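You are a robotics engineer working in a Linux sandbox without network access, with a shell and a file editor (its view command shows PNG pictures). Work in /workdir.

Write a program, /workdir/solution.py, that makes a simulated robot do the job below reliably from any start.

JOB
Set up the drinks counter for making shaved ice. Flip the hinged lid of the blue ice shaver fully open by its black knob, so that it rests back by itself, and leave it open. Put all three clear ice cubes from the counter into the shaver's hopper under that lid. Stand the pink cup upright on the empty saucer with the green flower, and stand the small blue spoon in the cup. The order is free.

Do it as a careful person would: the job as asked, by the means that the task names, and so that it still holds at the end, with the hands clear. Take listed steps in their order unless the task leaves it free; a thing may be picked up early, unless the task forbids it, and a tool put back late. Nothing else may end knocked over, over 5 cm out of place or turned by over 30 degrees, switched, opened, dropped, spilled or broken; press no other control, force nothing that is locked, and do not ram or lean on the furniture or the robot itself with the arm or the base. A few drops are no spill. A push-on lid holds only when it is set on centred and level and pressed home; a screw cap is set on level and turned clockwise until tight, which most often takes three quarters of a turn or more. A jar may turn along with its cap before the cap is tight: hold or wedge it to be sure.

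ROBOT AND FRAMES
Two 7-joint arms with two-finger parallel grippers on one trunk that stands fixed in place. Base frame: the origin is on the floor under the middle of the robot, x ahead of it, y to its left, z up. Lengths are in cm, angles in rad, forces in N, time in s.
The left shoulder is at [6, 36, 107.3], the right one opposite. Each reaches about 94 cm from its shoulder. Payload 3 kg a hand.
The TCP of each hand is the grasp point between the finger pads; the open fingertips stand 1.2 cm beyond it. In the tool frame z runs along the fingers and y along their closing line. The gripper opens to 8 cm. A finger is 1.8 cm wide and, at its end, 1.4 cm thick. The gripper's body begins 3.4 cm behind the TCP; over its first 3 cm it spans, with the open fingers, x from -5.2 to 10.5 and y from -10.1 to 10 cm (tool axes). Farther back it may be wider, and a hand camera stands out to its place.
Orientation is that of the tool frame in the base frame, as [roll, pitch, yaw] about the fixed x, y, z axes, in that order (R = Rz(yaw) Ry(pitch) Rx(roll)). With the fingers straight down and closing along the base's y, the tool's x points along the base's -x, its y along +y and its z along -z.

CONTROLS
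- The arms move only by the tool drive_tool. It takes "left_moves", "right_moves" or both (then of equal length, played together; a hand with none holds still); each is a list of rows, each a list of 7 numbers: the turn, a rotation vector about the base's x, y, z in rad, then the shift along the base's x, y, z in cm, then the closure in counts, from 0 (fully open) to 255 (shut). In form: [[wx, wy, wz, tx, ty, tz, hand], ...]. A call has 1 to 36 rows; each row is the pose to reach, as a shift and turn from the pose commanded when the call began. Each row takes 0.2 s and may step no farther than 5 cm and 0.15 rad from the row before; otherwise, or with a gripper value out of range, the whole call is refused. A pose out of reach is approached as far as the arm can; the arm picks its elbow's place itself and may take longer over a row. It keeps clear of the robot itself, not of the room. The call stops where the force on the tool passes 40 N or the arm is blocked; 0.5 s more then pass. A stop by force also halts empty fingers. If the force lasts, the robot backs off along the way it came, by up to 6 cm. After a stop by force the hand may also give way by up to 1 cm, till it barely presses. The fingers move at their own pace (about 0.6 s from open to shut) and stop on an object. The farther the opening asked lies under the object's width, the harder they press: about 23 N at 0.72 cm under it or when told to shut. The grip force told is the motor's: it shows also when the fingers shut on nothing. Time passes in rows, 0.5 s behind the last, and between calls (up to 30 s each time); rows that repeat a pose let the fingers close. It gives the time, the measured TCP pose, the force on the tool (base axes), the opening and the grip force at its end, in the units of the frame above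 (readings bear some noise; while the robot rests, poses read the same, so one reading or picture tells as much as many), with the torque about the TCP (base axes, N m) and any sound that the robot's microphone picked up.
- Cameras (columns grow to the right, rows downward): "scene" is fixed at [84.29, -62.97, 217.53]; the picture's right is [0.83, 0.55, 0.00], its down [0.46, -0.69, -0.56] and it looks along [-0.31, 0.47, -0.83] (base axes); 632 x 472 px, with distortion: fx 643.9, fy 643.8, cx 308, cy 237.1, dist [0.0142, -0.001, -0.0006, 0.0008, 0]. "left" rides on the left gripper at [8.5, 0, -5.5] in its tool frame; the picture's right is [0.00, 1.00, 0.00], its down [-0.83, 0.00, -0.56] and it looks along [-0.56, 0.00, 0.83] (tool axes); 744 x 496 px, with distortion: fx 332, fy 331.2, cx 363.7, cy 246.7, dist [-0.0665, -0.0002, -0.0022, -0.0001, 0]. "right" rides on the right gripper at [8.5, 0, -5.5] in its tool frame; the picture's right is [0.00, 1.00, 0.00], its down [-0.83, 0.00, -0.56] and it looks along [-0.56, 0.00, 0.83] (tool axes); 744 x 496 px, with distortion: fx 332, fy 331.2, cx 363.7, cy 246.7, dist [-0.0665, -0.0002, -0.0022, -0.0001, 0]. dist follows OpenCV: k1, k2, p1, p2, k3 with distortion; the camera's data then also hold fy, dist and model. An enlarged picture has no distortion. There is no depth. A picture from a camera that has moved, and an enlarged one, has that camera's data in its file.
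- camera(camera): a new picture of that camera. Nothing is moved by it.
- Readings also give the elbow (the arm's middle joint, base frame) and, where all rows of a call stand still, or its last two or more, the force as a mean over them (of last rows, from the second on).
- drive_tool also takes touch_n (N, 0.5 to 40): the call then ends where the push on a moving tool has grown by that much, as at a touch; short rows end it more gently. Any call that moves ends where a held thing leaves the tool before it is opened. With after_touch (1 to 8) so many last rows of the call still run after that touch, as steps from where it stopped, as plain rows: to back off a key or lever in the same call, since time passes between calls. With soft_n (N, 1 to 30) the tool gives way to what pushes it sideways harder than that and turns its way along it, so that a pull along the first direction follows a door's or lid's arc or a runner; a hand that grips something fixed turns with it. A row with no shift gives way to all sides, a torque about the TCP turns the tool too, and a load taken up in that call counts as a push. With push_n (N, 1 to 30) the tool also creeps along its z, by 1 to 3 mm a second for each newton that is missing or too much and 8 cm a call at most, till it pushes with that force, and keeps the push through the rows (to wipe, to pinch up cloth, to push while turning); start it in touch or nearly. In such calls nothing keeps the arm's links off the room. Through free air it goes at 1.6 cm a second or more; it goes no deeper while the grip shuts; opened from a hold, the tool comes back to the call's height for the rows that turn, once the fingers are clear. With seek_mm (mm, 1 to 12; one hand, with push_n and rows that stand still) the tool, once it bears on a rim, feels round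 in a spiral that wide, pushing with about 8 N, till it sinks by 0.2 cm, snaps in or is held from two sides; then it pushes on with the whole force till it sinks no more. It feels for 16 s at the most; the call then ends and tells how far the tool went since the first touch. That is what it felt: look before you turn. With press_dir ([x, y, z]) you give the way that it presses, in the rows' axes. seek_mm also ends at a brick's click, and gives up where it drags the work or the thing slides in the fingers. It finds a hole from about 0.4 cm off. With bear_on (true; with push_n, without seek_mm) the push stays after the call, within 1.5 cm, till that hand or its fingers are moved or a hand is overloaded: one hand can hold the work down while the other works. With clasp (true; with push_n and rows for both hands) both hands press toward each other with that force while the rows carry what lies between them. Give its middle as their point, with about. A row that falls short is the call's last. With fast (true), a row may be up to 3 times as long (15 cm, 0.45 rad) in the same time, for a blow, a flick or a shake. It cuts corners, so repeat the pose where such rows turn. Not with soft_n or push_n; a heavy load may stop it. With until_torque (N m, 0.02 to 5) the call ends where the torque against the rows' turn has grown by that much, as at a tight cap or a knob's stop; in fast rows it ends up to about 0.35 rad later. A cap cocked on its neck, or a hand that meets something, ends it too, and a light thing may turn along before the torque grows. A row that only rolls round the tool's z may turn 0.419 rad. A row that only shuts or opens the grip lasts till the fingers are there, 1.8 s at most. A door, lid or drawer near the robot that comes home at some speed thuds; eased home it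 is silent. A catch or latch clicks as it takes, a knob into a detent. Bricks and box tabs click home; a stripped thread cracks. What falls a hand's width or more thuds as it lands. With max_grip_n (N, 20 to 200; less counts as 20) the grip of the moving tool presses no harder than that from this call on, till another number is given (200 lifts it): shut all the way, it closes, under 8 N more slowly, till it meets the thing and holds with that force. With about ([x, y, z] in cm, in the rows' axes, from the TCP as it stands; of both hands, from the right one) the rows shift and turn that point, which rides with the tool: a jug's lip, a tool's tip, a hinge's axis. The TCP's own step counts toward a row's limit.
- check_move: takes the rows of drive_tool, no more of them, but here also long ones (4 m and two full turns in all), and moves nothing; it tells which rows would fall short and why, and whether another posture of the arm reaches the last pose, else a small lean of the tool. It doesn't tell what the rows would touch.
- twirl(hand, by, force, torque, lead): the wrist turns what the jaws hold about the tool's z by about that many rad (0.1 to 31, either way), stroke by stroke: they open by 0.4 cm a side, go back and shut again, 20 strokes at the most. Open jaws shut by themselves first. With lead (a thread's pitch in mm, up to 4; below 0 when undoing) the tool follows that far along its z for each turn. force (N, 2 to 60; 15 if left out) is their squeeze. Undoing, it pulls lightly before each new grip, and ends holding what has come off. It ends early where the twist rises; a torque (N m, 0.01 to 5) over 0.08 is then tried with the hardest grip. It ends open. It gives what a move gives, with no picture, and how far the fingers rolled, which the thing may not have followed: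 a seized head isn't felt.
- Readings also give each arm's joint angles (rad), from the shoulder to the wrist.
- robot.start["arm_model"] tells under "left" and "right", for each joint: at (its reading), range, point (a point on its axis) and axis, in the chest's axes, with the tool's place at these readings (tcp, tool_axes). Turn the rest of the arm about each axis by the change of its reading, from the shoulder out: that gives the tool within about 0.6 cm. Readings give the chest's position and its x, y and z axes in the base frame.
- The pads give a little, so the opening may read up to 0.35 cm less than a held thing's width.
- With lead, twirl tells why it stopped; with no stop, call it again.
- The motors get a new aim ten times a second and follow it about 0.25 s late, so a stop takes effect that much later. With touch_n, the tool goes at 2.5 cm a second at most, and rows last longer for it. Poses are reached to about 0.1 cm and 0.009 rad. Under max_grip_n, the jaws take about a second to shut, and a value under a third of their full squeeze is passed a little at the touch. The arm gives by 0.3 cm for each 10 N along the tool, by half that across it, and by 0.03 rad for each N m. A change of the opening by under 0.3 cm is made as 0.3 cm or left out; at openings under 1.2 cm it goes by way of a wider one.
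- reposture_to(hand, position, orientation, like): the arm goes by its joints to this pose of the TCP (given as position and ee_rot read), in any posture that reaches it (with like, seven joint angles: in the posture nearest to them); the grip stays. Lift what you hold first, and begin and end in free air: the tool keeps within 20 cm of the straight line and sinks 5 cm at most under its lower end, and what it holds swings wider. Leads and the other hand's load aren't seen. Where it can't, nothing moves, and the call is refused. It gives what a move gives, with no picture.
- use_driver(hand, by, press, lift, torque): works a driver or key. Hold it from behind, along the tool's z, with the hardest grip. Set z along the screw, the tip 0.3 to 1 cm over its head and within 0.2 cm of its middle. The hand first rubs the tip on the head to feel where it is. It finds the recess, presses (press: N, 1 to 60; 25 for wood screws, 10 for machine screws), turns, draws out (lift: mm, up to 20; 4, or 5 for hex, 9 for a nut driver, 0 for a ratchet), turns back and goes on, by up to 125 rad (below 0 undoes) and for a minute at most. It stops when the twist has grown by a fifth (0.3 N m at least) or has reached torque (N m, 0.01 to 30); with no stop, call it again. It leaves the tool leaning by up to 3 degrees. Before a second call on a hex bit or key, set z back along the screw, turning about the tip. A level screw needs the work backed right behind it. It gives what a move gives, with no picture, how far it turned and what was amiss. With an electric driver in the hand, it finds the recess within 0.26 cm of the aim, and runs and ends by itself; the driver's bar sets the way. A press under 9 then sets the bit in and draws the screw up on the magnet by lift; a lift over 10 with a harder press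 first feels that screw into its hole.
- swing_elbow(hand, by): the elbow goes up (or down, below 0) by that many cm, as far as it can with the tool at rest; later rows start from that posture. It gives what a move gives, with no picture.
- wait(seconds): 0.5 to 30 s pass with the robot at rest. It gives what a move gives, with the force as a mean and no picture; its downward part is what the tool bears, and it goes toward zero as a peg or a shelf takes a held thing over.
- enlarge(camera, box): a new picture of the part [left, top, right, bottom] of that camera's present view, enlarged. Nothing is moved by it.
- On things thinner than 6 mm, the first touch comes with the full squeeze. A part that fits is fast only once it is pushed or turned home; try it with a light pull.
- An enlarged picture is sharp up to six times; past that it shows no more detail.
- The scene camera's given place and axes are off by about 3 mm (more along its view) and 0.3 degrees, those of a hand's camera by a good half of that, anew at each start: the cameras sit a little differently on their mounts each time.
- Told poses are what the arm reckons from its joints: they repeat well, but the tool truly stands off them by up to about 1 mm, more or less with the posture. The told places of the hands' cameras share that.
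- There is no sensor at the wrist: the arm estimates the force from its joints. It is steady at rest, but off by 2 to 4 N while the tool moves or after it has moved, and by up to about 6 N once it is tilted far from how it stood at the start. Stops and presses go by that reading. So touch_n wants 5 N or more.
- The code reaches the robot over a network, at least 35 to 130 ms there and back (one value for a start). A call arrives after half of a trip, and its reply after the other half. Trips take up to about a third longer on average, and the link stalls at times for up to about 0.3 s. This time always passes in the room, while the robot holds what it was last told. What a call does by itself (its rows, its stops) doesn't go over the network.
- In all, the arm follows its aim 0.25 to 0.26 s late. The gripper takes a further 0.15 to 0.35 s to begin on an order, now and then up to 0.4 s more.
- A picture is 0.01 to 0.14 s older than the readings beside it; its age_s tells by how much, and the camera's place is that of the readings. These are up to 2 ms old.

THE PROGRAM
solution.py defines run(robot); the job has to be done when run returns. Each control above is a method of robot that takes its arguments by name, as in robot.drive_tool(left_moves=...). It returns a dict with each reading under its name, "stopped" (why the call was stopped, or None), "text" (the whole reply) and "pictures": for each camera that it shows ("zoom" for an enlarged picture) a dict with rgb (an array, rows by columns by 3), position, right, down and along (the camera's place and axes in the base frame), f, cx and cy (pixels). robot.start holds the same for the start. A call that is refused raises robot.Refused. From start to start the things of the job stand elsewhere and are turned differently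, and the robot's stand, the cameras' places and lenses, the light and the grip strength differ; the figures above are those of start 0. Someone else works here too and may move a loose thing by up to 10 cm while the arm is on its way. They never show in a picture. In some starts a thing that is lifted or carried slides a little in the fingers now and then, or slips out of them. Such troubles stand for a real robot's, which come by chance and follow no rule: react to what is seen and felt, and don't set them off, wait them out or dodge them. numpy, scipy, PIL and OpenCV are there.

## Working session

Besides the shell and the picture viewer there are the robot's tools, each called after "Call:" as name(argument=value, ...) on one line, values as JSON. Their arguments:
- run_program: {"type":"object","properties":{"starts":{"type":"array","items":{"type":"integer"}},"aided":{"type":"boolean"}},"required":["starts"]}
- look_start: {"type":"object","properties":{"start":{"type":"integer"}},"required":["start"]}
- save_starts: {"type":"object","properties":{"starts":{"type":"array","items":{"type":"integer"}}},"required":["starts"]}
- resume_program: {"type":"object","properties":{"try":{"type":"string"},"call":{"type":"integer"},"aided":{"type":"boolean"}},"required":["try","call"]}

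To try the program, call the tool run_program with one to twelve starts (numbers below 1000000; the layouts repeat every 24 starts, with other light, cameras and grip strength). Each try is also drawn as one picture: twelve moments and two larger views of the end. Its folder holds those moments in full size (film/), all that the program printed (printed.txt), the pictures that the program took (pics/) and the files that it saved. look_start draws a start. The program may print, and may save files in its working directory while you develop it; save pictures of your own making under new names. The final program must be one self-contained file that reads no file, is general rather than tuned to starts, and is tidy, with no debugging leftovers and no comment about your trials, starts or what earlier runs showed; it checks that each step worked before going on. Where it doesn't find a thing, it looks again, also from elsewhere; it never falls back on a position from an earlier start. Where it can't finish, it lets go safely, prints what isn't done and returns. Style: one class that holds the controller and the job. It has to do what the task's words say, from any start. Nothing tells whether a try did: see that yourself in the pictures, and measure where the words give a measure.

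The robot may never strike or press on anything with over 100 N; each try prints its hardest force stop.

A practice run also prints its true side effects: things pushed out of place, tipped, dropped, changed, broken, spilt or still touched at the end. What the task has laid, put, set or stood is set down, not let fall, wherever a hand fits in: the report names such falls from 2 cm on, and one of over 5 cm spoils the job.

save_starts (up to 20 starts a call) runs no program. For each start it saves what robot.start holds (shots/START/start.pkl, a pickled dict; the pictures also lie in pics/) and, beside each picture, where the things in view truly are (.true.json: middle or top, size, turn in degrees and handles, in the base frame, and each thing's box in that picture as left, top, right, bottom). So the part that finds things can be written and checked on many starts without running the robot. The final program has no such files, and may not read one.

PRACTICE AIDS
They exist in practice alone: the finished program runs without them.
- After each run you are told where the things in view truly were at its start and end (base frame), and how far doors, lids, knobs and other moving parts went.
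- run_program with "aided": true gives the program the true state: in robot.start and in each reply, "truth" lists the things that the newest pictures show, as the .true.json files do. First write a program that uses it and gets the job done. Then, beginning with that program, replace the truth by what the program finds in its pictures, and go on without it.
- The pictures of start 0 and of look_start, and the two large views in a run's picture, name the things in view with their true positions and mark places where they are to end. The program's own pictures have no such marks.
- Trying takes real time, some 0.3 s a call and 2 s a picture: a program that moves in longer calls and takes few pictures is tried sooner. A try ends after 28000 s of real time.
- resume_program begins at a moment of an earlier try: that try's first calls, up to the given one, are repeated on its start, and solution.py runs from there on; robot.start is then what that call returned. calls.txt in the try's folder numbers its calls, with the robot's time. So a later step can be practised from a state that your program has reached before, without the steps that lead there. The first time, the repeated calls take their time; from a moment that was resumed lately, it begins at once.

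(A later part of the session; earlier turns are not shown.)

```bash
cd /workdir && cat build.sh ed.py && wc -l src/*.py && cat src/p0_head.py src/p1_vision.py
```

```text
#!/bin/bash
cd /workdir/src; cat p0_head.py p1_vision.py p1b_looks.py p2_arm.py > /workdir/solution.py; echo >> /workdir/solution.py; cat p3a_find.py p3_look.py p4_job.py $@ >> /workdir/solution.py
def edit(p,*pairs):
    p='/workdir/src/'+p; s=open(p).read()
    for a,b in zip(pairs[::2],pairs[1::2]):
        if isinstance(a,tuple):
            i=s.index(a[0]); j=s.index(a[1],i) if a[1] else len(s); s=s[:i]+b+s[j:]
        else:
            assert s.count(a)==1,(s.count(a),a); s=s.replace(a,b)
    open(p,'w').write(s)
    79 src/aided.py
   119 src/aided_old.py
   185 src/p0_head.py
   177 src/p1_vision.py
    44 src/p1b_looks.py
   358 src/p2_arm.py
   138 src/p3_look.py
   212 src/p3a_find.py
   519 src/p4_job.py
    20 src/x1.py
  1851 total
"""Sets up the drinks counter: opens the ice shaver, loads the ice, stands the cup and the spoon.

Things are found by fitting their outlines to camera pictures. Each hand motion is picked from many
candidates by testing reach and clearance on a model of the arms and the counter. Lengths are in cm
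and in the base frame; angles are in degrees unless they belong to joints or to rows.
"""
import contextlib
import itertools

import cv2
import numpy as np
from scipy import ndimage
from scipy.spatial import ConvexHull
from scipy.spatial.transform import Rotation

HANDS = ("left", "right")
SIDE = {"left": 1.0, "right": -1.0}
AHEAD, LEFT, UP = np.eye(3)
FINGERS_DOWN = np.diag([-1.0, 1.0, -1.0])

# The robot: full opening, wrist geometry, hand camera in the tool frame, postures that seed the IK.
OPEN = 8.0
WRIST_BACK, WRIST_OFFSET, WRIST_REACH = 20.7, 8.8, 71.3
CAMERA_AT = np.array([8.5, 0.0, -5.5])
CAMERA_AXES = np.array([[0.0, -0.8265, -0.563], [1.0, 0.0, 0.0], [0.0, -0.563, 0.8265]])
REST_POSTURE = np.array([-0.35, -0.75, 0.0, 1.95, 0.0, 1.75, -0.9])
SEEDS = np.array([[-1.1, 0.5, 1.3, 1.7, -0.6, 1.2, 0.0], [-0.5, 0.3, 0.6, 1.7, -0.2, 1.2, 0.0],
                  [0.0, 0.2, 0.0, 1.7, 0.0, 1.2, 0.0], [0.5, 0.3, -0.6, 1.7, 0.2, 1.2, 0.0],
                  [1.1, 0.5, -1.3, 1.7, 0.6, 1.2, 0.0], [0.0, 0.2, 0.0, 1.7, 1.4, 1.5, 0.0],
                  [0.0, 0.2, 0.0, 1.7, -1.4, 1.5, 0.0]])
# Balls round the forearm with all joints at zero: link, offset from the wrist (y inward), radius.
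ARM_BALLS = np.array([[3, 8.2, 5, -38.4, 6.5], [3, 8.2, -5, -38.4, 6.5], [3, 2, 0, -32, 6.5],
                      [4, 0, 0, -26, 6.2], [4, 0, 0, -21, 6.2], [4, 0, 3, -16.5, 5.5],
                      [4, 0, 7.5, -13, 3.8], [4, 0, 8.5, -9.5, 3.6], [4, 0, 8.5, -5.5, 4.2],
                      [4, 0, 7.5, 0, 5.6], [4, 0, 3.5, 0, 5.5], [5, 0, -0.5, 0, 5.7],
                      [5, -4.4, 0, 0, 5.3]])

# The furniture and the things. The shaver's points are given from the middle of its foot.
COUNTER, COUNTER_DEPTH = 90.0, 57.5
HINGE = np.array([5.7, 0.0, 26.4])
KNOB = np.array([-3.0, 0.0, 28.55])
KNOB_WIDTH, LID_OPEN, LID_STAYS = 2.2, 110.0, 68.0
HOPPER_FLOOR, HOPPER_HALF = 20.4, 4.8
CUBE_HALF = np.array([1.4, 1.4, 1.3])
CUBES = 3
CUP_HEIGHT, CUP_RIM, CUP_FOOT, CUP_FLOOR = 6.6, 4.9, 3.25, 0.4
SAUCER_RADIUS, SAUCER_HEIGHT, SAUCER_WELL = 8.5, 2.0, 1.0
SPOON_HALF = 7.0
SPOON_BALLS = np.array([[x, 0, 0.3, 0.5] for x in np.arange(-6.5, 6.6, 1.0)] + [[5, y, 0, 0.2] for y in (-1.2, 1.2)])


def unit(vector):
    vector = np.asarray(vector, float)
    return vector / np.linalg.norm(vector, axis=-1, keepdims=True)


def turn(axis, degrees):
    """Rotation matrices about one or many unit axes by one or many angles."""
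    vectors = np.asarray(axis, float) * np.radians(degrees)[..., None]
    return Rotation.from_rotvec(vectors.reshape(-1, 3)).as_matrix().reshape(vectors.shape + (3,))


def turn_between(start, end):
    """Rotation vectors, in base axes, that lead from one orientation to the other."""
    relative = end @ np.swapaxes(start, -1, -2)
    return Rotation.from_matrix(relative.reshape(-1, 3, 3)).as_rotvec().reshape(relative.shape[:-1])


def apply(rotations, vectors):
    return np.einsum("...ij,...j->...i", rotations, vectors)


def axes_along(z, x_hint):
    """Right-handed axes with the given z, and x as near to the hint as can be."""
    z = unit(z)
    y = unit(np.cross(z, x_hint))
    return np.stack([np.cross(y, z), y, np.broadcast_to(z, y.shape)], -1)


def heading(degrees):
    return turn(UP, degrees)[..., 0]


def combinations(*choices):
    """One array per list of choices; together they run through every combination."""
    return np.array(list(itertools.product(*choices)), float).T


def stroke(poses, steps):
    """Fills in waypoints between key poses (position, axes), each of them one or a batch."""
    shape = np.broadcast_shapes(*[np.shape(p)[:-1] for p, _ in poses], *[r.shape[:-2] for _, r in poses])
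    poses = [(np.broadcast_to(p, shape + (3,)), np.broadcast_to(r, shape + (3, 3))) for p, r in poses]
    points, axes = [poses[0][0]], [poses[0][1]]
    for (p0, r0), (p1, r1), count in zip(poses, poses[1:], steps):
        swing = turn_between(r0, r1)
        for share in np.arange(1, count + 1) / count:
            points.append(p0 + share * (p1 - p0))
            axes.append(turn(swing, np.degrees(share)) @ r0)
    return np.stack(points, -2), np.stack(axes, -3)


def box(low, high, origin=np.zeros(3), axes=np.eye(3)):
    """A solid is (centre, axes, half sizes, whether it is round about its z)."""
    low, high = np.array(low, float), np.array(high, float)
    return origin + axes @ (low + high) / 2, axes, (high - low) / 2, False


def rod(start, end, radius, origin=np.zeros(3), axes=np.eye(3)):
    start, end = origin + axes @ np.array(start, float), origin + axes @ np.array(end, float)
    length = np.linalg.norm(end - start)
    return (start + end) / 2, axes_along(end - start, [0.48, 0.6, 0.64]), np.array([radius, radius, length / 2]), True


COUNTER_SOLID = box([0, -150, 0], [200, 150, COUNTER])


def gaps(points, radii, solids, cap=6.0):
    """Least distance, up to the cap, from each set of balls (..., n, 3) to the solids."""
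    flat = np.ascontiguousarray(points.reshape(-1, 3).T, np.float32)
    low, high = flat.min(1), flat.max(1)
    within = cap + np.max(radii)
    nearest = np.full(flat.shape[1], within, np.float32)
    for centre, axes, half, is_round in solids:
        extent = np.abs(axes) @ half + within
        if np.any(centre - extent > high) or np.any(centre + extent < low):
            continue
        x, y, z = np.abs(axes.T.astype(np.float32) @ flat - (centre @ axes).astype(np.float32)[:, None])
        beyond = [np.sqrt(x * x + y * y) - float(half[0])] if is_round else [x - float(half[0]), y - float(half[1])]
        beyond.append(z - float(half[2]))
        outside = np.sqrt(sum(np.maximum(d, 0) ** 2 for d in beyond))
        np.minimum(nearest, outside + np.minimum(np.maximum.reduce(beyond), 0), out=nearest)
    return np.minimum((nearest.reshape(points.shape[:-1]) - radii).min(-1), cap)


def hand_balls(width):
    """Balls (x, y, z, radius) in the tool frame that trace the fingers, hand, camera and wrist."""
    profile = [(0, 1.2), (1.4, 1.2), (0, 0.2), (1.75, 0.2), (0, -0.8), (2.1, -0.8), (2.4, -1.6), (2.7, -2.4)]
    balls = [(x, side * (width / 2 + y), z, 0) for side in (-1, 1) for y, z in profile for x in (-0.95, 0.95)]
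    balls += [(x, y, -3.4, 0) for x in (-2.1, 0, 2.1) for y in np.linspace(-10.2, 10.2, 17)]
    balls += [(0, y, z, 2.6) for y in np.linspace(-8, 8, 7) for z in (-6.2, -9.4, -12.4)]
    balls += [(-5, y, z, 0.3) for y in (-1.7, 1.7) for z in (-4.4, -7.8)]
    balls += [(9.3, -1, -6.6, 2.1), (9.3, 1, -6.6, 2.1), (6.3, 0, -8, 1.2), (4, 0, -9, 1.2)]
    balls += [(0, 0, z, 5.0) for z in (-14, -17.5, -21.5, -25.5)]
    return np.array(balls)


def placed(points, positions, axes):
    """Points (n, 3) of a frame, in base coordinates, for one pose of that frame or a batch."""
    return points @ np.swapaxes(axes, -1, -2) + np.asarray(positions)[..., None, :]


def viewpoint(eye, target, picture_top):
    """The tool pose that puts the hand's camera at the eye, looking at the target."""
    axes = axes_along(target - eye, np.cross(target - eye, picture_top)) @ CAMERA_AXES.T
    return eye - axes @ CAMERA_AT, axes


def compose(frame, pose):
    """A pose (position, axes) that is given in a frame, in the coordinates that the frame is given in."""
    return frame[0] + apply(frame[1], pose[0]), frame[1] @ pose[1]


def inverse(frame):
    back = np.swapaxes(frame[1], -1, -2)
    return -apply(back, frame[0]), back


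def levelled(axes):
    """The axes, turned by the shortest way until their z points up."""
    lean = np.cross(axes[:, 2], UP) + 1e-9
    return turn(unit(lean), np.degrees(np.arccos(np.clip(axes[2, 2], -1, 1)))) @ axes


def circle(radius, height, count=24):
    return heading(np.arange(count) * 360 / count) * radius + height * UP


def cube_corners():
    return combinations(*[(-1, 1)] * 3).T * CUBE_HALF


def as_balls(points, radius=0.0):
    return np.c_[points, np.full(len(points), radius)]


def project(view, points):
    """Pixel coordinates of points in a picture, and their depths."""
    x, y, depth = np.moveaxis((points - view["position"]) @ np.array([view["right"], view["down"], view["along"]]).T, -1, 0)
    x, y = x / np.maximum(depth, 0.1), y / np.maximum(depth, 0.1)
    if "dist" in view:
        k1, k2, p1, p2, k3 = view["dist"]
        square = np.minimum(x * x + y * y, 3.0)
        scale = 1 + square * (k1 + square * (k2 + square * k3)) + 2 * (p1 * y + p2 * x)
        x, y = x * scale + p2 * square, y * scale + p1 * square
    return np.stack([view["f"] * x + view["cx"], view.get("fy", view["f"]) * y + view["cy"]], -1), depth


def look_up(image, pixels):
    """The image's values at pixel coordinates (n, 2); zero outside of it."""
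    padded = np.zeros((len(pixels) // 1024 + 1, 1024, 2), np.float32)
    padded.reshape(-1, 2)[:len(pixels)] = np.clip(pixels, -9, 9999)
    return cv2.remap(image, padded, None, cv2.INTER_LINEAR).reshape(-1, *image.shape[2:])[:len(pixels)]


def paint_map(view, name, scale):
    """How well each pixel shows a paint, from 0 to 1. Ice shows as a little bluer than what lies round it."""
    key = name, round(np.log2(scale)) if name == "ice" else 0
    if key not in view:
        rgb = cv2.GaussianBlur(view["rgb"].astype(np.float32), (0, 0), 0.7) + 6
        if name == "ice":
            blue = cv2.GaussianBlur(np.log(rgb[..., 2] / rgb[..., 0]), (0, 0), 0.15 * 2 ** key[1])
            coarse = cv2.resize(blue, None, fx=2.0 ** -key[1], fy=2.0 ** -key[1], interpolation=cv2.INTER_AREA)
            around = cv2.resize(ndimage.median_filter(coarse, 9), blue.shape[::-1])
            view[key] = np.clip((blue - around) * np.sign(0.4 - around) / 0.04, 0, 1) * (np.abs(blue) < 0.5)
        else:
            middle, spread, palest = PAINTS[name]
            hue, saturation, _ = cv2.split(cv2.cvtColor(rgb, cv2.COLOR_RGB2HSV))
            off = np.abs((hue - middle + 180) % 360 - 180)
            view[key] = np.clip(2.5 - 1.5 * off / spread, 0, 1) * np.clip((saturation - palest) / 0.15, 0, 1)
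    return view[key]


def edge_map(view, blur, faint):
    """Edges as vectors at twice their angle, of length 1 on a clear edge.

    faint gives the steps in brightness and in colour, both as logarithms, that are only just an edge.
    """
    key = round(2 * np.log2(max(blur, 1.0))), faint
    if key not in view:
        blur = 2 ** (key[0] / 2)
        red, green, blue = cv2.split(np.log(cv2.GaussianBlur(view["rgb"].astype(np.float32), (0, 0), blur) + 12))
        field = 0
        for layer in (green / faint[0], (red - green) / faint[1], (blue - green) / faint[1]):
            down, right = np.gradient(2.5 * blur * layer)
            field = field + np.dstack([down * down - right * right, -2 * right * down])
        strongest = ndimage.maximum_filter(np.hypot(field[..., 0], field[..., 1]), 2 * round(1.2 * blur) + 1)
        view[key] = (field / (strongest[..., None] + 1)).astype(np.float32)
    return view[key]


def blue_slope(view, blur):
    """The way in which the picture grows bluer, of length 1 on a step that is only just clear."""
    key = "blue", round(2 * np.log2(max(blur, 1.0)))
    if key not in view:
        blur = 2 ** (key[1] / 2)
        red, _, blue = cv2.split(np.log(cv2.GaussianBlur(view["rgb"].astype(np.float32), (0, 0), blur) + 12))
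        slope = np.dstack(np.gradient(2.5 * blur * (blue - red))[::-1])
        view[key] = (slope / 0.02 * (np.linalg.norm(slope, axis=2, keepdims=True) < 0.3)).astype(np.float32)
    return view[key]


def pieces(start, end, normals, step):
    """Cuts an edge into pieces: the middle and span of each, and the normals of the two faces that meet in it."""
    count = int(np.ceil(np.linalg.norm(end - start) / step))
    return [[start + (i + 0.5) / count * (end - start), (end - start) / count, *normals] for i in range(count)]


def outline(*bodies, step=0.7):
    """Pieces of the edges of convex bodies, which are given by their corners."""
    edges = []
    for corners in bodies:
        hull = ConvexHull(corners)
        for face, corner in np.argwhere(hull.neighbors > np.arange(len(hull.neighbors))[:, None]):
            normals = hull.equations[[face, hull.neighbors[face, corner]], :3]
            if normals[0] @ normals[1] < 0.9999:
                start, end = corners[np.delete(hull.simplices[face], corner)]
                edges += pieces(start, end, normals[::1 if np.cross(*normals) @ (end - start) > 0 else -1], step)
    return np.array(edges)


def drawn(*lines, step=0.7):
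    """Pieces of lines that show from all sides; a line is given by its corners."""
    return np.array([piece for line in lines for start, end in zip(line, line[1:]) for piece in pieces(start, end, (UP, -UP), step)])


def ring(radius, height):
    return circle(radius, height, 36)[np.arange(-1, 36)]


def square(middle, half):
    return middle + np.sqrt(2) * half * heading(np.arange(45, 406, 90))


def block(low, high, bevel=0.0):
    """Corners of a block with bevelled edges."""
    middle, half = np.add(high, low) / 2, np.subtract(high, low) / 2
    signs = combinations(*[(-1, 1)] * 3).T
    return np.concatenate([middle + signs * (half - bevel * (1 - axis)) for axis in np.eye(3)[:3 if bevel else 1]])


def roller(start, end, radius):
    """Corners of a cylinder."""
    start, end = np.array(start, float), np.array(end, float)
    ring = circle(radius, 0, 16) @ axes_along(end - start, [0.48, 0.6, 0.64]).T
    return np.r_[start + ring, end + ring]


def depth_map(view, solids):
    """For each pixel, how far the sight is free before it meets the box round one of the solids."""
    height, width = view["rgb"].shape[:2]
    x, y = np.meshgrid(np.arange(2, width, 5) - view["cx"], np.arange(2, height, 5) - view["cy"])
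    bend = view.get("dist", [0.0])[0] * (x * x + y * y) / view["f"] ** 2
    sideways = (x[..., None] * view["right"] + y[..., None] * view["down"]) / view["f"]
    rays = view["along"] + sideways * (1 - bend + 3 * bend ** 2)[..., None]
    depth = np.full(x.shape, 999.0)
    for centre, axes, half, _ in solids:
        eye, pace = (view["position"] - centre) @ axes, 1 / (rays @ axes + 1e-9)
        enter = np.maximum.reduce(np.moveaxis(-eye * pace - half * np.abs(pace), -1, 0))
        leave = np.minimum.reduce(np.moveaxis(-eye * pace + half * np.abs(pace), -1, 0))
        depth = np.where((0 < enter) & (enter < leave), np.minimum(depth, enter), depth)
    return cv2.resize(depth.astype(np.float32), (width, height), interpolation=cv2.INTER_NEAREST)


def pixels_per_cm(view, positions):
    return view["f"] / np.linalg.norm(np.reshape(positions, (-1, 3)).mean(0) - view["position"])


def unhidden(view, pixels, depth):
    return look_up(view["depth"], pixels.reshape(-1, 2)).reshape(depth.shape) > np.where(depth > 2, depth - 1.2, np.inf)


def edge_match(views, looks, frames, blur):
    """For a batch of frames, how well the outline that a thing would have lies on edges in the pictures.

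    Parts that are out of sight do not count, unless all pictures together show less than one outline.
    """
    positions, axes = frames
    middles, spans, first, second = np.moveaxis(looks["edges"], 1, 0)
    matched, in_sight, whole = np.zeros(len(positions)), np.zeros(len(positions)), np.inf
    for view in views:
        scale = pixels_per_cm(view, positions)
        eye = apply(np.swapaxes(axes, 1, 2), view["position"] - positions)
        facing = [eye @ normals.T > np.sum(middles * normals, 1) for normals in (first, second)]
        frame, piece = np.nonzero(facing[0] != facing[1])
        (start, depth), (end, _) = (project(view, placed(middles + side * spans, positions, axes)[frame, piece])
                                    for side in (-0.5, 0.5))
        length, pixels = np.linalg.norm(end - start, axis=1) + 1e-6, (start + end) / 2
        right, down = (end - start).T / length * np.where(facing[0][frame, piece], 1, -1)
        field = look_up(edge_map(view, blur * scale, looks["faint"]), pixels).T
        match = field[0] * (right * right - down * down) + field[1] * 2 * right * down
        if "ice" in looks["paint"]:
            rise = look_up(blue_slope(view, max(blur, 0.15) * scale), pixels).T
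            match = (match + np.tanh(rise[0] * down - rise[1] * right)) / 2
        weight = length * unhidden(view, pixels, depth) / np.sqrt(scale)
        matched += np.bincount(frame, match * weight, len(positions))
        in_sight += np.bincount(frame, weight, len(positions))
        whole = min(whole, np.sqrt(scale) * np.linalg.norm(spans, axis=1)[piece].sum() / len(positions))
    return matched / np.maximum(in_sight, looks["in_sight"] * whole)


def paint_match(views, paints, frames):
    """For a batch of frames, the share of a thing's painted spots in sight that show their paint."""
    matched, in_sight = 0.0, 0.0
    for view, (name, spots) in itertools.product(views, paints.items()):
        scale = pixels_per_cm(view, frames[0])
        pixels, depth = project(view, placed(spots, *frames))
        weight = np.sqrt(scale) * unhidden(view, pixels, depth)
        matched += np.sum(weight * look_up(paint_map(view, name, scale), pixels.reshape(-1, 2)).reshape(depth.shape), 1)
        in_sight += weight.sum(1)
    return matched / np.maximum(in_sight, 1 + sum(len(spots) for spots in paints.values()))
```

```bash
cd /workdir && cat src/p1b_looks.py | cut -c1-220 && cat src/p2_arm.py
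```

```text
CLEARLY_A_CUBE = 0.63
MACHINES = ("shaver", "legs", "hopper", "lid", "grater")
# Edges (y, z) of a fully open finger on the side that faces the hand's camera.
FINGER_LINES = [[(4.05, 0.96), (5.43, 0.97), (5.43, -0.48)], [(4.94, 0.95), (4.95, -0.53), (3.95, -0.52)],
                [(5.58, -0.56), (6.64, -2.15), (6.64, -2.8)], [(5.86, -2.14), (4.8, -0.56), (3.89, -1.54), (4.49, -2.73)]]
# Paints: hue, its spread, and the least saturation.
PAINTS = {"pink": (340, 14, 0.3), "teal": (208, 12, 0.15), "navy": (224, 13, 0.14), "green": (125, 45, 0.15),
          "orange": (12, 16, 0.15), "wood": (33, 8, 0.28)}
# How things look: their edges and the faintest that count; spots that show a paint, and the weight of the paint.
# For a search, the height of a thing's frame over its foot, the step of the grid and the turns that are tried.
LOOKS = {
    "fingers": {"edges": drawn(*[np.array([[0.9, side * y, z] for y, z in line]) for line in FINGER_LINES for side in (-1, 1)], step=0.3),
                "in_sight": 0.5, "faint": (0.15, 0.3), "paint": {}, "by_paint": 0.0},
    "cube": {"edges": outline(block(-CUBE_HALF, CUBE_HALF, 0.25), step=0.85), "in_sight": 0.75, "faint": (0.04, 0.03),
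             "paint": {"ice": np.r_[[np.zeros(3)], circle(1.0, 0, 8)]}, "by_paint": 0.0,
             "sure": 0.55, "height": CUBE_HALF[2], "grid": 0.4, "yaws": np.arange(0, 90, 15)},
    "cup": {"edges": outline(np.r_[circle(4.97, 6.5), circle(CUP_FOOT, 0)], step=1.2), "in_sight": 0.5, "faint": (1.0, 0.2),
            "paint": {"pink": np.r_[[3 * UP], circle(4.2, 5.8, 12), circle(2.9, 1.0, 8)]}, "by_paint": 0.5,
            "play": [0.5, 0.1, 0.7, 2, 16, 2], "sure": 0.58, "height": 0.0, "grid": 1.0, "yaws": [0]},
    "saucer": {"edges": drawn(ring(7.9, 2.05), ring(8.4, 1.9), ring(4.5, 1.05), step=1.5),
               "in_sight": 0.5, "faint": (0.3, 0.1), "paint": {"green": circle(2.6, 1.0, 18), "orange": circle(8.1, 1.95, 36)},
               "by_paint": 0.5, "sure": 0.4, "height": 0.0, "grid": 0.6, "yaws": [0]},
    "spoon": {"edges": outline(np.array([[x, side * y, z] for x, y in ((-7, 0.5), (3, 0.22)) for side in (-1, 1) for z in (-0.2, 0)]),
                               np.r_[circle(1, 0.15, 16), circle(0.5, -0.2, 16)] * [2, 1.4, 1] + 5.1 * AHEAD),
              "in_sight": 0.5, "faint": (1.0, 0.2), "by_paint": 0.5,
              "paint": {"navy": np.r_[circle(0.8, 0, 6) + 5 * AHEAD, np.linspace(-6.5 * AHEAD, 6.5 * AHEAD, 14)]},
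              "play": [3.5, 0.05, 0.3, 0, 18, 1], "sure": 0.48, "height": 0.2, "grid": 0.6, "yaws": np.arange(0, 360, 5)},
    "shaver": {"edges": outline(block([-10, -9, 0], [10, 9, 1.3], 0.35), block([-6, -6, 16], [6, 6, 20], 0.4),
                                block([-5.5, -5.5, 20], [5.5, 5.5, 26], 0.3), roller([0, -8.4, 26.5], [0, -16, 26.5], 1.2), step=1.0),
               "in_sight": 0.5, "faint": (0.15, 0.1), "by_paint": 0.3,
               "paint": {"teal": np.r_[[18 * UP], block([-8, -7, 1], [8, 7, 1.4]), block([-5, -5, 17], [5, 5, 19])],
                         "wood": np.linspace([0, -9, 26.5], [0, -15.5, 26.5], 6)},
               "sure": 0.25, "height": 0.0, "grid": 1.2, "yaws": np.arange(-40, 41, 8)},
    "lid": {"edges": outline(block([-5.3, -5.45, 26.2], [5.5, 5.45, 26.6]), roller(KNOB - 0.4 * UP, KNOB + 0.3 * UP, 1.05)),
            "in_sight": 0.5, "faint": (0.15, 0.1), "paint": {"teal": block([-4.4, -4.4, 26.2], [4.4, 4.4, 26.5])}, "by_paint": 0.2, "sure": 0.3},
    "grater": {"edges": np.r_[outline(roller([0, 0, 0], [0, 0, 1], 7), roller([-11.2, 0, 15.5], [-9.8, 0, 15.5], 4.0),
                                      roller([5.5, 0, 23], [11.8, 0, 23], 1.2), step=1.0),
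                              drawn(square([-3.95, 0, 25.5], 2.95), square([-3.95, 0, 25.5], 3.35), step=1.0)],
               "in_sight": 0.5, "faint": (0.08, 0.05), "paint": {"wood": np.linspace([8.5, 0, 23], [11, 0, 23], 3)}, "by_paint": 0.15,
               "sure": 0.3, "height": 0.0, "grid": 1.0, "yaws": np.arange(-40, 41, 8)},
}
LOOKS["cube up close"] = dict(LOOKS["cube"], paint={})


class ShavedIceSetup:
    """The controller and the job. A step that goes wrong raises RuntimeError and is tried again."""

    def __init__(self, robot):
        self.robot = robot
        self.reading = robot.start
        self.random = np.random.default_rng(0)
        self.arms = {hand: self.arm_model(hand) for hand in HANDS}
        self.parked = {hand: self.rest_posture(hand) for hand in HANDS}
        self.aim = {hand: self.pose(hand) for hand in HANDS}
        self.opening = dict.fromkeys(HANDS, OPEN)
        self.load = dict.fromkeys(HANDS)
        self.mount = {hand: np.zeros(3) for hand in HANDS}
        self.front = self.end = self.shaver = self.grater = None
        self.saucer = self.cup = self.spoon = None
        self.lid = 0.0
        self.cubes, self.hopper_spots, self.empty_places = [], [], []
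        self.loaded = self.scans = 0

    # ---------------------------------------------------------------- kinematics

    def arm_model(self, hand):
        """The arm's joint points and axes and its tool pose, as they stand with all joints at zero."""
        told = self.robot.start["arm_model"][hand]
        chest = np.array(self.robot.start["chest position"])
        points, axes = np.array(told["point"]) + chest, unit(told["axis"])
        tcp, tool = np.array(told["tcp"]) + chest, np.array(told["tool_axes"]).T
        for joint, angle in enumerate(told["at"]):
            back, pivot = turn(axes[joint], -np.degrees(angle)), points[joint].copy()
            points[joint:], axes[joint:] = (points[joint:] - pivot) @ back.T + pivot, axes[joint:] @ back.T
            tcp, tool = back @ (tcp - pivot) + pivot, back @ tool
        return {"points": points, "axes": axes, "cross": np.array([np.cross(np.eye(3), a) for a in axes]),
                "tcp": tcp, "tool": Rotation.from_matrix(tool).as_matrix(), "limits": np.array(told["range"]).T,
                "balls": points[5] + ARM_BALLS[:, 1:4] * [1, -SIDE[hand], 1]}

    def links(self, hand, joints):
        """Rotation and shift of each link away from the zero posture, and the tool pose."""
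        arm = self.arms[hand]
        sin, cos = np.sin(joints)[..., None, None], np.cos(joints)[..., None, None]
        own = np.eye(3) + sin * arm["cross"] + (1 - cos) * (arm["cross"] @ arm["cross"])
        rotations, shifts = [np.eye(3)], [np.zeros(3)]
        for joint, point in enumerate(arm["points"]):
            rotations.append(rotations[-1] @ own[..., joint, :, :])
            shifts.append(shifts[-1] + rotations[-2] @ point - rotations[-1] @ point)
        tool = rotations[-1] @ arm["tcp"] + shifts[-1], rotations[-1] @ arm["tool"]
        return np.stack(rotations[1:], -3), np.stack(shifts[1:], -2), tool

    def solve(self, hand, joints, positions, axes, rounds):
        """Least-motion IK, which is how the arm itself moves. Gives the joints and which of them fit."""
        arm = self.arms[hand]
        for left_to_do in range(rounds, -1, -1):
            rotations, shifts, (tcp, tool) = self.links(hand, joints)
            error = np.concatenate([(positions - tcp) / 50, turn_between(tool, axes)], -1)
            if not left_to_do:
                return joints, np.abs(error).max(-1) < 0.002
            along, at = apply(rotations, arm["axes"]), apply(rotations, arm["points"]) + shifts
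            effect = np.concatenate([np.cross(along, tcp[..., None, :] - at) / 50, along], -1)
            damping = (1e-5 + 0.05 * np.sum(error ** 2, -1))[..., None, None] * np.eye(6)
            step = (effect @ np.linalg.solve(np.swapaxes(effect, -1, -2) @ effect + damping, error[..., None]))[..., 0]
            step /= np.maximum(1, np.abs(step).max(-1, keepdims=True) / 0.5)
            joints = np.clip(joints + step, arm["limits"][0] + 0.08, arm["limits"][1] - 0.08)

    def seeds(self, hand, positions, axes):
        """Rough postures (n, k, 7), with the elbow in different places, that point at the poses."""
        arm = self.arms[hand]
        way = positions - arm["points"][0]
        joints = np.repeat(SEEDS[None], len(way), 0)
        joints[..., 0] -= SIDE[hand] * np.arctan2(way[:, 1], way[:, 0])[:, None]
        rotations, _, (_, tool) = self.links(hand, joints)
        roll = np.sum(turn_between(tool, axes[:, None]) * (rotations[..., 6, :, :] @ arm["axes"][6]), -1)
        middle = arm["limits"][:, 6].mean()
        joints[..., 6] = np.clip((roll - middle + np.pi) % (2 * np.pi) - np.pi + middle, *arm["limits"][:, 6])
        return joints

    def in_reach(self, hand, positions, axes):
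        way = positions - WRIST_BACK * axes[..., 2] - self.arms[hand]["points"][0]
        along = np.sum(way * axes[..., 2], -1)
        across = np.sqrt(np.maximum(np.sum(way ** 2, -1) - along ** 2, 0))
        return np.hypot(along, across - WRIST_OFFSET) < WRIST_REACH

    def forearm(self, hand, joints):
        """Centres of the forearm's balls, and the tool pose."""
        rotations, shifts, tool = self.links(hand, joints)
        link = ARM_BALLS[:, 0].astype(int)
        return apply(rotations[..., link, :, :], self.arms[hand]["balls"]) + shifts[..., link, :], tool

    def rest_posture(self, hand):
        """The posture in which the arm waits at its side, with its camera overlooking the counter."""
        pose = viewpoint(np.array([24.0, 46.0 * SIDE[hand], 141.0]), np.array([58.0, 0.0, COUNTER + 8]), -UP)
        return self.solve(hand, REST_POSTURE, *pose, 40)[0]

    def joints(self, hand):
        return np.array(self.reading[hand + "_joint angles"])

    def pose(self, hand):
        return (np.array(self.reading[hand + "_position"]),
                Rotation.from_euler("xyz", self.reading[hand + "_ee_rot"]).as_matrix())

    def width(self, hand):
        return self.reading[hand + "_grip_width"]

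    @staticmethod
    def other(hand):
        return HANDS[1 - HANDS.index(hand)]

    # ---------------------------------------------------------------- the model of the room

    def lid_frame(self, angles):
        """The frame in which the lid, opened by these angles, has the coordinates of the shut lid."""
        foot, axes = self.shaver
        swung = axes @ turn(LEFT, angles)
        return foot + axes @ HINGE - swung @ HINGE, swung

    def lid_plate(self, angle):
        return box([-5.4, -5.5, 26.05], [5.5, 5.5, 26.6], *self.lid_frame(angle))

    def solids(self, without=(), only=None):
        """Everything that stands on or behind the counter, as far as it is known."""
        parts = {"wall": [box([(self.front or 20.0) + COUNTER_DEPTH, -150, 0], [200, 150, 250])]}
        if self.shaver is not None:
            wall = box([HOPPER_HALF, -6.2, HOPPER_FLOOR - 1], [6.2, 6.2, 26])
            foot, axes = self.shaver
            parts["shaver"] = [box([-10, -9, 0], [10, 9, 1.5], foot, axes),
                               box([-6.2, -6.2, 15.4], [6.2, 6.2, HOPPER_FLOOR], foot, axes),
                               rod([0, -7.6, 16.5], [0, -7.6, 26.9], 1.0, foot, axes),
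                               rod([0, -7.9, 26.5], [0, -16.6, 26.5], 1.6, foot, axes)]
            parts["legs"] = [rod([low[0], y, low[1]], [high[0], y, high[1]], 1.5, foot, axes) for y in (-6, 6)
                             for low, high in (((7, 0), (8.5, 9)), ((8.6, 8), (4.5, 16)))]
            parts["hopper"] = [(foot + a @ wall[0], a, wall[2], False) for a in axes @ turn(UP, np.arange(4) * 90)]
            parts["lid"] = [self.lid_plate(self.lid), rod(KNOB - 2 * UP, KNOB + 0.6 * UP, 1.1, *self.lid_frame(self.lid))]
        if self.grater is not None:
            parts["grater"] = [rod([0, 0, 0], [0, 0, 3], 7, *self.grater), rod([0, 0, 0], [0, 0, 12], 3, *self.grater),
                               rod([-11.6, 0, 15.5], [3.2, 0, 15.5], 4.6, *self.grater),
                               box([-7.7, -3.7, 15], [-0.3, 3.7, 25.7], *self.grater),
                               box([3, -1.7, 14], [12.5, 1.7, 24.7], *self.grater)]
        if self.saucer is not None:
            parts["saucer"] = [rod([0, 0, 0], [0, 0, SAUCER_HEIGHT], SAUCER_RADIUS, self.saucer)]
        if self.cup is not None:
            parts["cup"] = [rod([0, 0, 0], [0, 0, CUP_HEIGHT], CUP_RIM, *self.cup)]
        if self.spoon is not None:
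            parts["spoon"] = [box([-SPOON_HALF, -0.6, -0.2], [3, 0.6, 0.2], *self.spoon),
                              box([3, -1.4, -0.2], [SPOON_HALF, 1.4, 0.2], *self.spoon)]
        parts["cubes"] = [box(-CUBE_HALF, CUBE_HALF, *cube) for cube in self.cubes]
        return [solid for name, solids in parts.items() if name not in without and (only is None or name in only)
                for solid in solids]

    def arm_solids(self, hand, joints):
        """Coarse solids round one arm, for the other arm to keep away from."""
        balls, (tcp, tool) = self.forearm(hand, joints)
        elbow, wrist = balls[:2].mean(0), balls[10]
        past = 5 * unit(wrist - elbow)
        return [rod(self.arms[hand]["points"][0] - 10 * UP, elbow, 11), rod(elbow - 2 * past, wrist + past, 11),
                box([-7, -12, -31], [13, 12, 3], tcp, tool)]

    def tool_balls(self, hand, width):
        """Balls round the hand and what it holds."""
        load = self.load[hand]
        if load is None:
            return hand_balls(width)
        return np.r_[hand_balls(width), np.c_[placed(load["shape"][:, :3], *inverse(load["grasp"])), load["shape"][:, 3]]]

    # ---------------------------------------------------------------- planning

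    def choose(self, hands, path, cost, balls, solids, margin=0.35, floor=COUNTER + 0.3, lid=None, from_here=False):
        """Picks the best of a batch of strokes (n, m waypoints), with the arm and the posture for it.

        The balls ride on the tool and keep the margin from the solids. With lid, the angles (n, m)
        at which the lid stands on the way, they also keep out of the moving lid.
        """
        positions, axes = path
        best = None
        for hand in hands:
            around = solids + self.arm_solids(self.other(hand), self.parked[self.other(hand)])
            queue = [i for i in np.argsort(cost) if self.in_reach(hand, positions[i], axes[i]).all()]
            ready, rounds_left = [], 3
            while queue and rounds_left and (best is None or cost[queue[0]] < best["cost"]):
                batch, queue = np.array(queue[:60]), queue[60:]
                points = placed(balls[:, :3], positions[batch], axes[batch])[:, int(from_here):]
                room = gaps(points, balls[:, 3], around).min(1) - margin
                fits = (room > 0) & ((points[..., 2] - balls[:, 3]).min((1, 2)) > floor)
                if lid is not None:
                    origins, frames = self.lid_frame(lid[batch])
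                    as_shut = placed((points - origins[..., None, :]) @ frames, *self.shaver)
                    fits &= gaps(as_shut, balls[:, 3], [self.lid_plate(0.0)]).min(1) > -0.02
                ready += zip(batch[fits], cost[batch[fits]] + 1.5 * np.exp(-room[fits] / 0.7))
                if len(ready) >= 40 or not queue or (best and cost[queue[0]] >= best["cost"]):
                    plan = self.best_posture(hand, path, ready, around, from_here) if ready else None
                    if plan and (best is None or plan["cost"] < best["cost"]):
                        best = plan
                    ready, rounds_left = [], rounds_left - (best is not None)
        return best

    def best_posture(self, hand, path, candidates, solids, from_here):
        """Follows the candidate strokes (index, cost) with the whole arm; gives the cheapest as a plan."""
        index, cost = (np.array(column) for column in zip(*candidates))
        now, limits = self.joints(hand), self.arms[hand]["limits"]
        joints = np.tile(now, (len(index), 1, 1))
        if not from_here:
            joints = np.concatenate([joints, self.seeds(hand, path[0][index, 0], path[1][index, 0])], 1)
        index, cost = np.repeat(index, joints.shape[1]), np.repeat(cost, joints.shape[1])
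        trail = joints.reshape(-1, 1, 7)
        for step in range(path[0].shape[1]):
            joints, fits = self.solve(hand, trail[:, -1], path[0][index, step], path[1][index, step], 4 if step else 22)
            fits &= joints[:, 3] > 0.62
            if step:
                fits &= np.abs(joints - trail[:, -1]).max(1) < 0.45
            trail, index, cost = np.concatenate([trail, joints[:, None]], 1)[fits], index[fits], cost[fits]
            if not len(index):
                return None
        trail = trail[:, 1:]
        room = gaps(self.forearm(hand, trail)[0], ARM_BALLS[:, 4], solids + [COUNTER_SOLID])
        room = room[:, int(from_here):].min(1) - 0.8
        slack = np.minimum(trail - limits[0], limits[1] - trail).min((1, 2))
        cost = (cost + 2 * np.exp(-room / 1.5) + 2 * np.exp(-slack / 0.15) + 0.25 * np.abs(trail[:, 0] - now).max(1)
                + 0.1 * np.abs(np.diff(trail, axis=1)).max(2, initial=0).sum(1) + 0.15 * np.abs(trail[:, 0, [2, 4]]).sum(1))
        if not np.any(room > 0):
            return None
        pick = np.argmin(np.where(room > 0, cost, np.inf))
        return {"hand": hand, "index": index[pick], "cost": cost[pick], "joints": trail[pick],
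                "positions": path[0][index[pick]], "axes": path[1][index[pick]]}

    def route(self, hand, goal):
        """Postures that lead to the goal through free air, with straight lines of the joints between."""
        start, limits = self.joints(hand), self.arms[hand]["limits"]
        balls = self.tool_balls(hand, self.width(hand))
        radii = np.r_[balls[:, 3], ARM_BALLS[:, 4]]
        solids = self.solids() + self.arm_solids(self.other(hand), self.joints(self.other(hand))) + [COUNTER_SOLID]

        def room(joints):
            forearm, tool = self.forearm(hand, joints)
            return gaps(np.concatenate([placed(balls[:, :3], *tool), forearm], -2), radii, solids)

        def passable(first, last):
            count = int(np.abs(last - first).max() / 0.03) + 3
            line = np.linspace(first, last, count)
            tcp = self.links(hand, line)[2][0]
            wanted = np.minimum(2.5, np.minimum(ends[0] + 4 * np.abs(line - start).max(1),
                                                ends[1] + 4 * np.abs(line - goal).max(1)) - 0.25)
            return (np.linalg.norm(tcp - np.linspace(tcp[0], tcp[-1], count), axis=1).max() < 17
                    and tcp[:, 2].min() > min(tcp[0, 2], tcp[-1, 2]) - 4
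                    and (self.load[hand] is None or self.over_counter(tcp, 1.0).all()
                         or not self.over_counter(tcp[[0, -1]], 3.0).all())
                    and np.all(room(line[::5]) > wanted[::5]) and np.all(room(line) > wanted))

        ends = room(np.array([start, goal]))
        if passable(start, goal):
            return [goal]
        from_start, to_goal = [[start]], [[goal]]
        for spread in (0.12, 0.2, 0.3, 0.45, 0.6):
            vias = start + self.random.uniform(0, 1, (120, 1)) * (goal - start) + self.random.normal(0, spread, (120, 7))
            vias = np.clip(vias, limits[0] + 0.15, limits[1] - 0.15)
            vias = vias[(room(vias) > 3) & (vias[:, 3] > 0.7) & (vias[:, 3] < 2.75)]
            detour = np.linalg.norm(vias - start, axis=1) + np.linalg.norm(vias - goal, axis=1)
            for via in vias[np.argsort(detour)][:40]:
                before = next((way + [via] for way in from_start[:4] if passable(way[-1], via)), None)
                after = next(([via] + way for way in to_goal[:4] if passable(via, way[0])), None)
                if before and after:
                    return before[1:] + after[1:]
                from_start += [before] if before else []
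                to_goal += [after] if after else []
            from_start[1:] = sorted(from_start[1:], key=lambda way: np.linalg.norm(way[-1] - goal))
            to_goal[1:] = sorted(to_goal[1:], key=lambda way: np.linalg.norm(way[0] - start))
        raise RuntimeError("no free way for the %s arm" % hand)

    def over_counter(self, points, margin):
        return ((points[..., 0] > self.front + margin) & (points[..., 0] < self.front + COUNTER_DEPTH - margin)
                & (points[..., 1] > self.end + margin))

    # ---------------------------------------------------------------- moving

    def settle(self, hand, reply, position, axes):
        """Takes in the reply to a move; tells whether the tool got to where it was sent."""
        self.reading = reply
        at, turned = self.pose(hand)
        arrived = (not reply["stopped"] and np.linalg.norm(at - position) < 0.6
                   and np.linalg.norm(turn_between(turned, axes)) < 0.05)
        self.aim[hand] = (position, axes) if arrived else (at, turned)
        return arrived

    def glide(self, hand, positions, axes, pace=3.0, **options):
        """Drives the tool through the waypoints, by at most pace cm a row. Tells whether it got through."""
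        keys = [self.aim[hand]] + list(zip(np.reshape(positions, (-1, 3)), np.reshape(axes, (-1, 3, 3))))
        lengths = [max(np.linalg.norm(p1 - p0) / pace, np.linalg.norm(turn_between(r0, r1)) / min(0.14, 0.05 * pace))
                   for (p0, r0), (p1, r1) in zip(keys, keys[1:])]
        positions, axes = stroke(keys, [max(1, int(np.ceil(length - 0.02))) for length in lengths])
        closure = round(255 * (1 - self.opening[hand] / OPEN))
        for first in range(1, len(positions), 36):
            part, (at, turned) = slice(first, first + 36), self.aim[hand]
            rows = np.c_[turn_between(turned, axes[part]), positions[part] - at]
            reply = self.robot.drive_tool(**{hand + "_moves": [row + [closure] for row in rows.tolist()]}, **options)
            if not self.settle(hand, reply, positions[part][-1], axes[part][-1]):
                return False
        return True

    def move(self, hand, positions, axes, pace=3.0, **options):
        if not self.glide(hand, positions, axes, pace, **options):
            raise RuntimeError("the %s hand was held up (%s)" % (hand, self.reading["stopped"] or "it fell short"))

    def grip(self, hand, opening):
        """Sends the fingers to this opening and gives the width at which they stop."""
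        if opening != self.opening[hand]:
            self.opening[hand] = opening
            self.glide(hand, *self.aim[hand])
        return self.width(hand)

    def hop(self, hand, joints, splits=2):
        """Moves the joints straight to a posture; in halves, or by rows, where the arm refuses that."""
        position, axes = self.links(hand, joints)[2]
        try:
            reply = self.robot.reposture_to(hand=hand, position=position.tolist(), like=joints.tolist(),
                                            orientation=Rotation.from_matrix(axes).as_euler("xyz").tolist())
        except self.robot.Refused:
            if not splits:
                return self.move(hand, *self.links(hand, np.linspace(self.joints(hand), joints, 4)[1:])[2])
            self.hop(hand, (self.joints(hand) + joints) / 2, splits - 1)
            return self.hop(hand, joints, splits - 1)
        if not self.settle(hand, reply, position, axes):
            raise RuntimeError("the %s arm was held up (%s)" % (hand, reply["stopped"] or "it fell short"))

    def travel(self, hand, goal):
        """Takes the arm through free air into a posture."""
        if np.abs(goal - self.joints(hand)).max() > 0.04:
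            for joints in self.route(hand, goal):
                self.hop(hand, joints)

    def park(self, hand):
        self.travel(hand, self.parked[hand])

    def begin(self, plan, opening=None):
        """Parks the other arm and brings this one to the first pose of its plan."""
        if plan is None:
            raise RuntimeError("no clear motion was found")
        hand = plan["hand"]
        if opening is not None and self.load[hand] is not None:
            raise RuntimeError("the %s hand is not free" % hand)
        self.park(self.other(hand))
        if opening is not None:
            self.grip(hand, opening)
        if np.abs(plan["joints"][0] - self.joints(hand)).max() < 0.06:
            self.move(hand, plan["positions"][0], plan["axes"][0])
        else:
            self.travel(hand, plan["joints"][0])
        return hand, plan["positions"], plan["axes"]

    def back_off(self, hand):
        """Draws the tool out of a tight place by the shortest way that gains room."""
        at, axes = self.aim[hand] = self.pose(hand)
        balls = self.tool_balls(hand, self.width(hand))
        solids = self.solids() + [COUNTER_SOLID]
        ways = np.r_[[-axes[:, 2], UP], unit(self.random.normal(size=(80, 3)) - axes[:, 2] + 0.5 * UP)]
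        positions, turns = stroke([(at, axes), (at + 7 * ways, axes)], [7])
        room = gaps(placed(balls[:, :3], positions, turns), balls[:, 3], solids)
        if room[0, 0] > 2:
            return
        merit = np.minimum(room, 2.5).mean(1) + 3 * np.minimum(room.min(1) - room[:, 0], 0) + 0.3 * ways @ ways[0]
        best = np.argmax(np.where(self.in_reach(hand, positions, turns)[:, 1:].all(1), merit, -np.inf))
        self.glide(hand, positions[best, -1], axes, 1.5)
```

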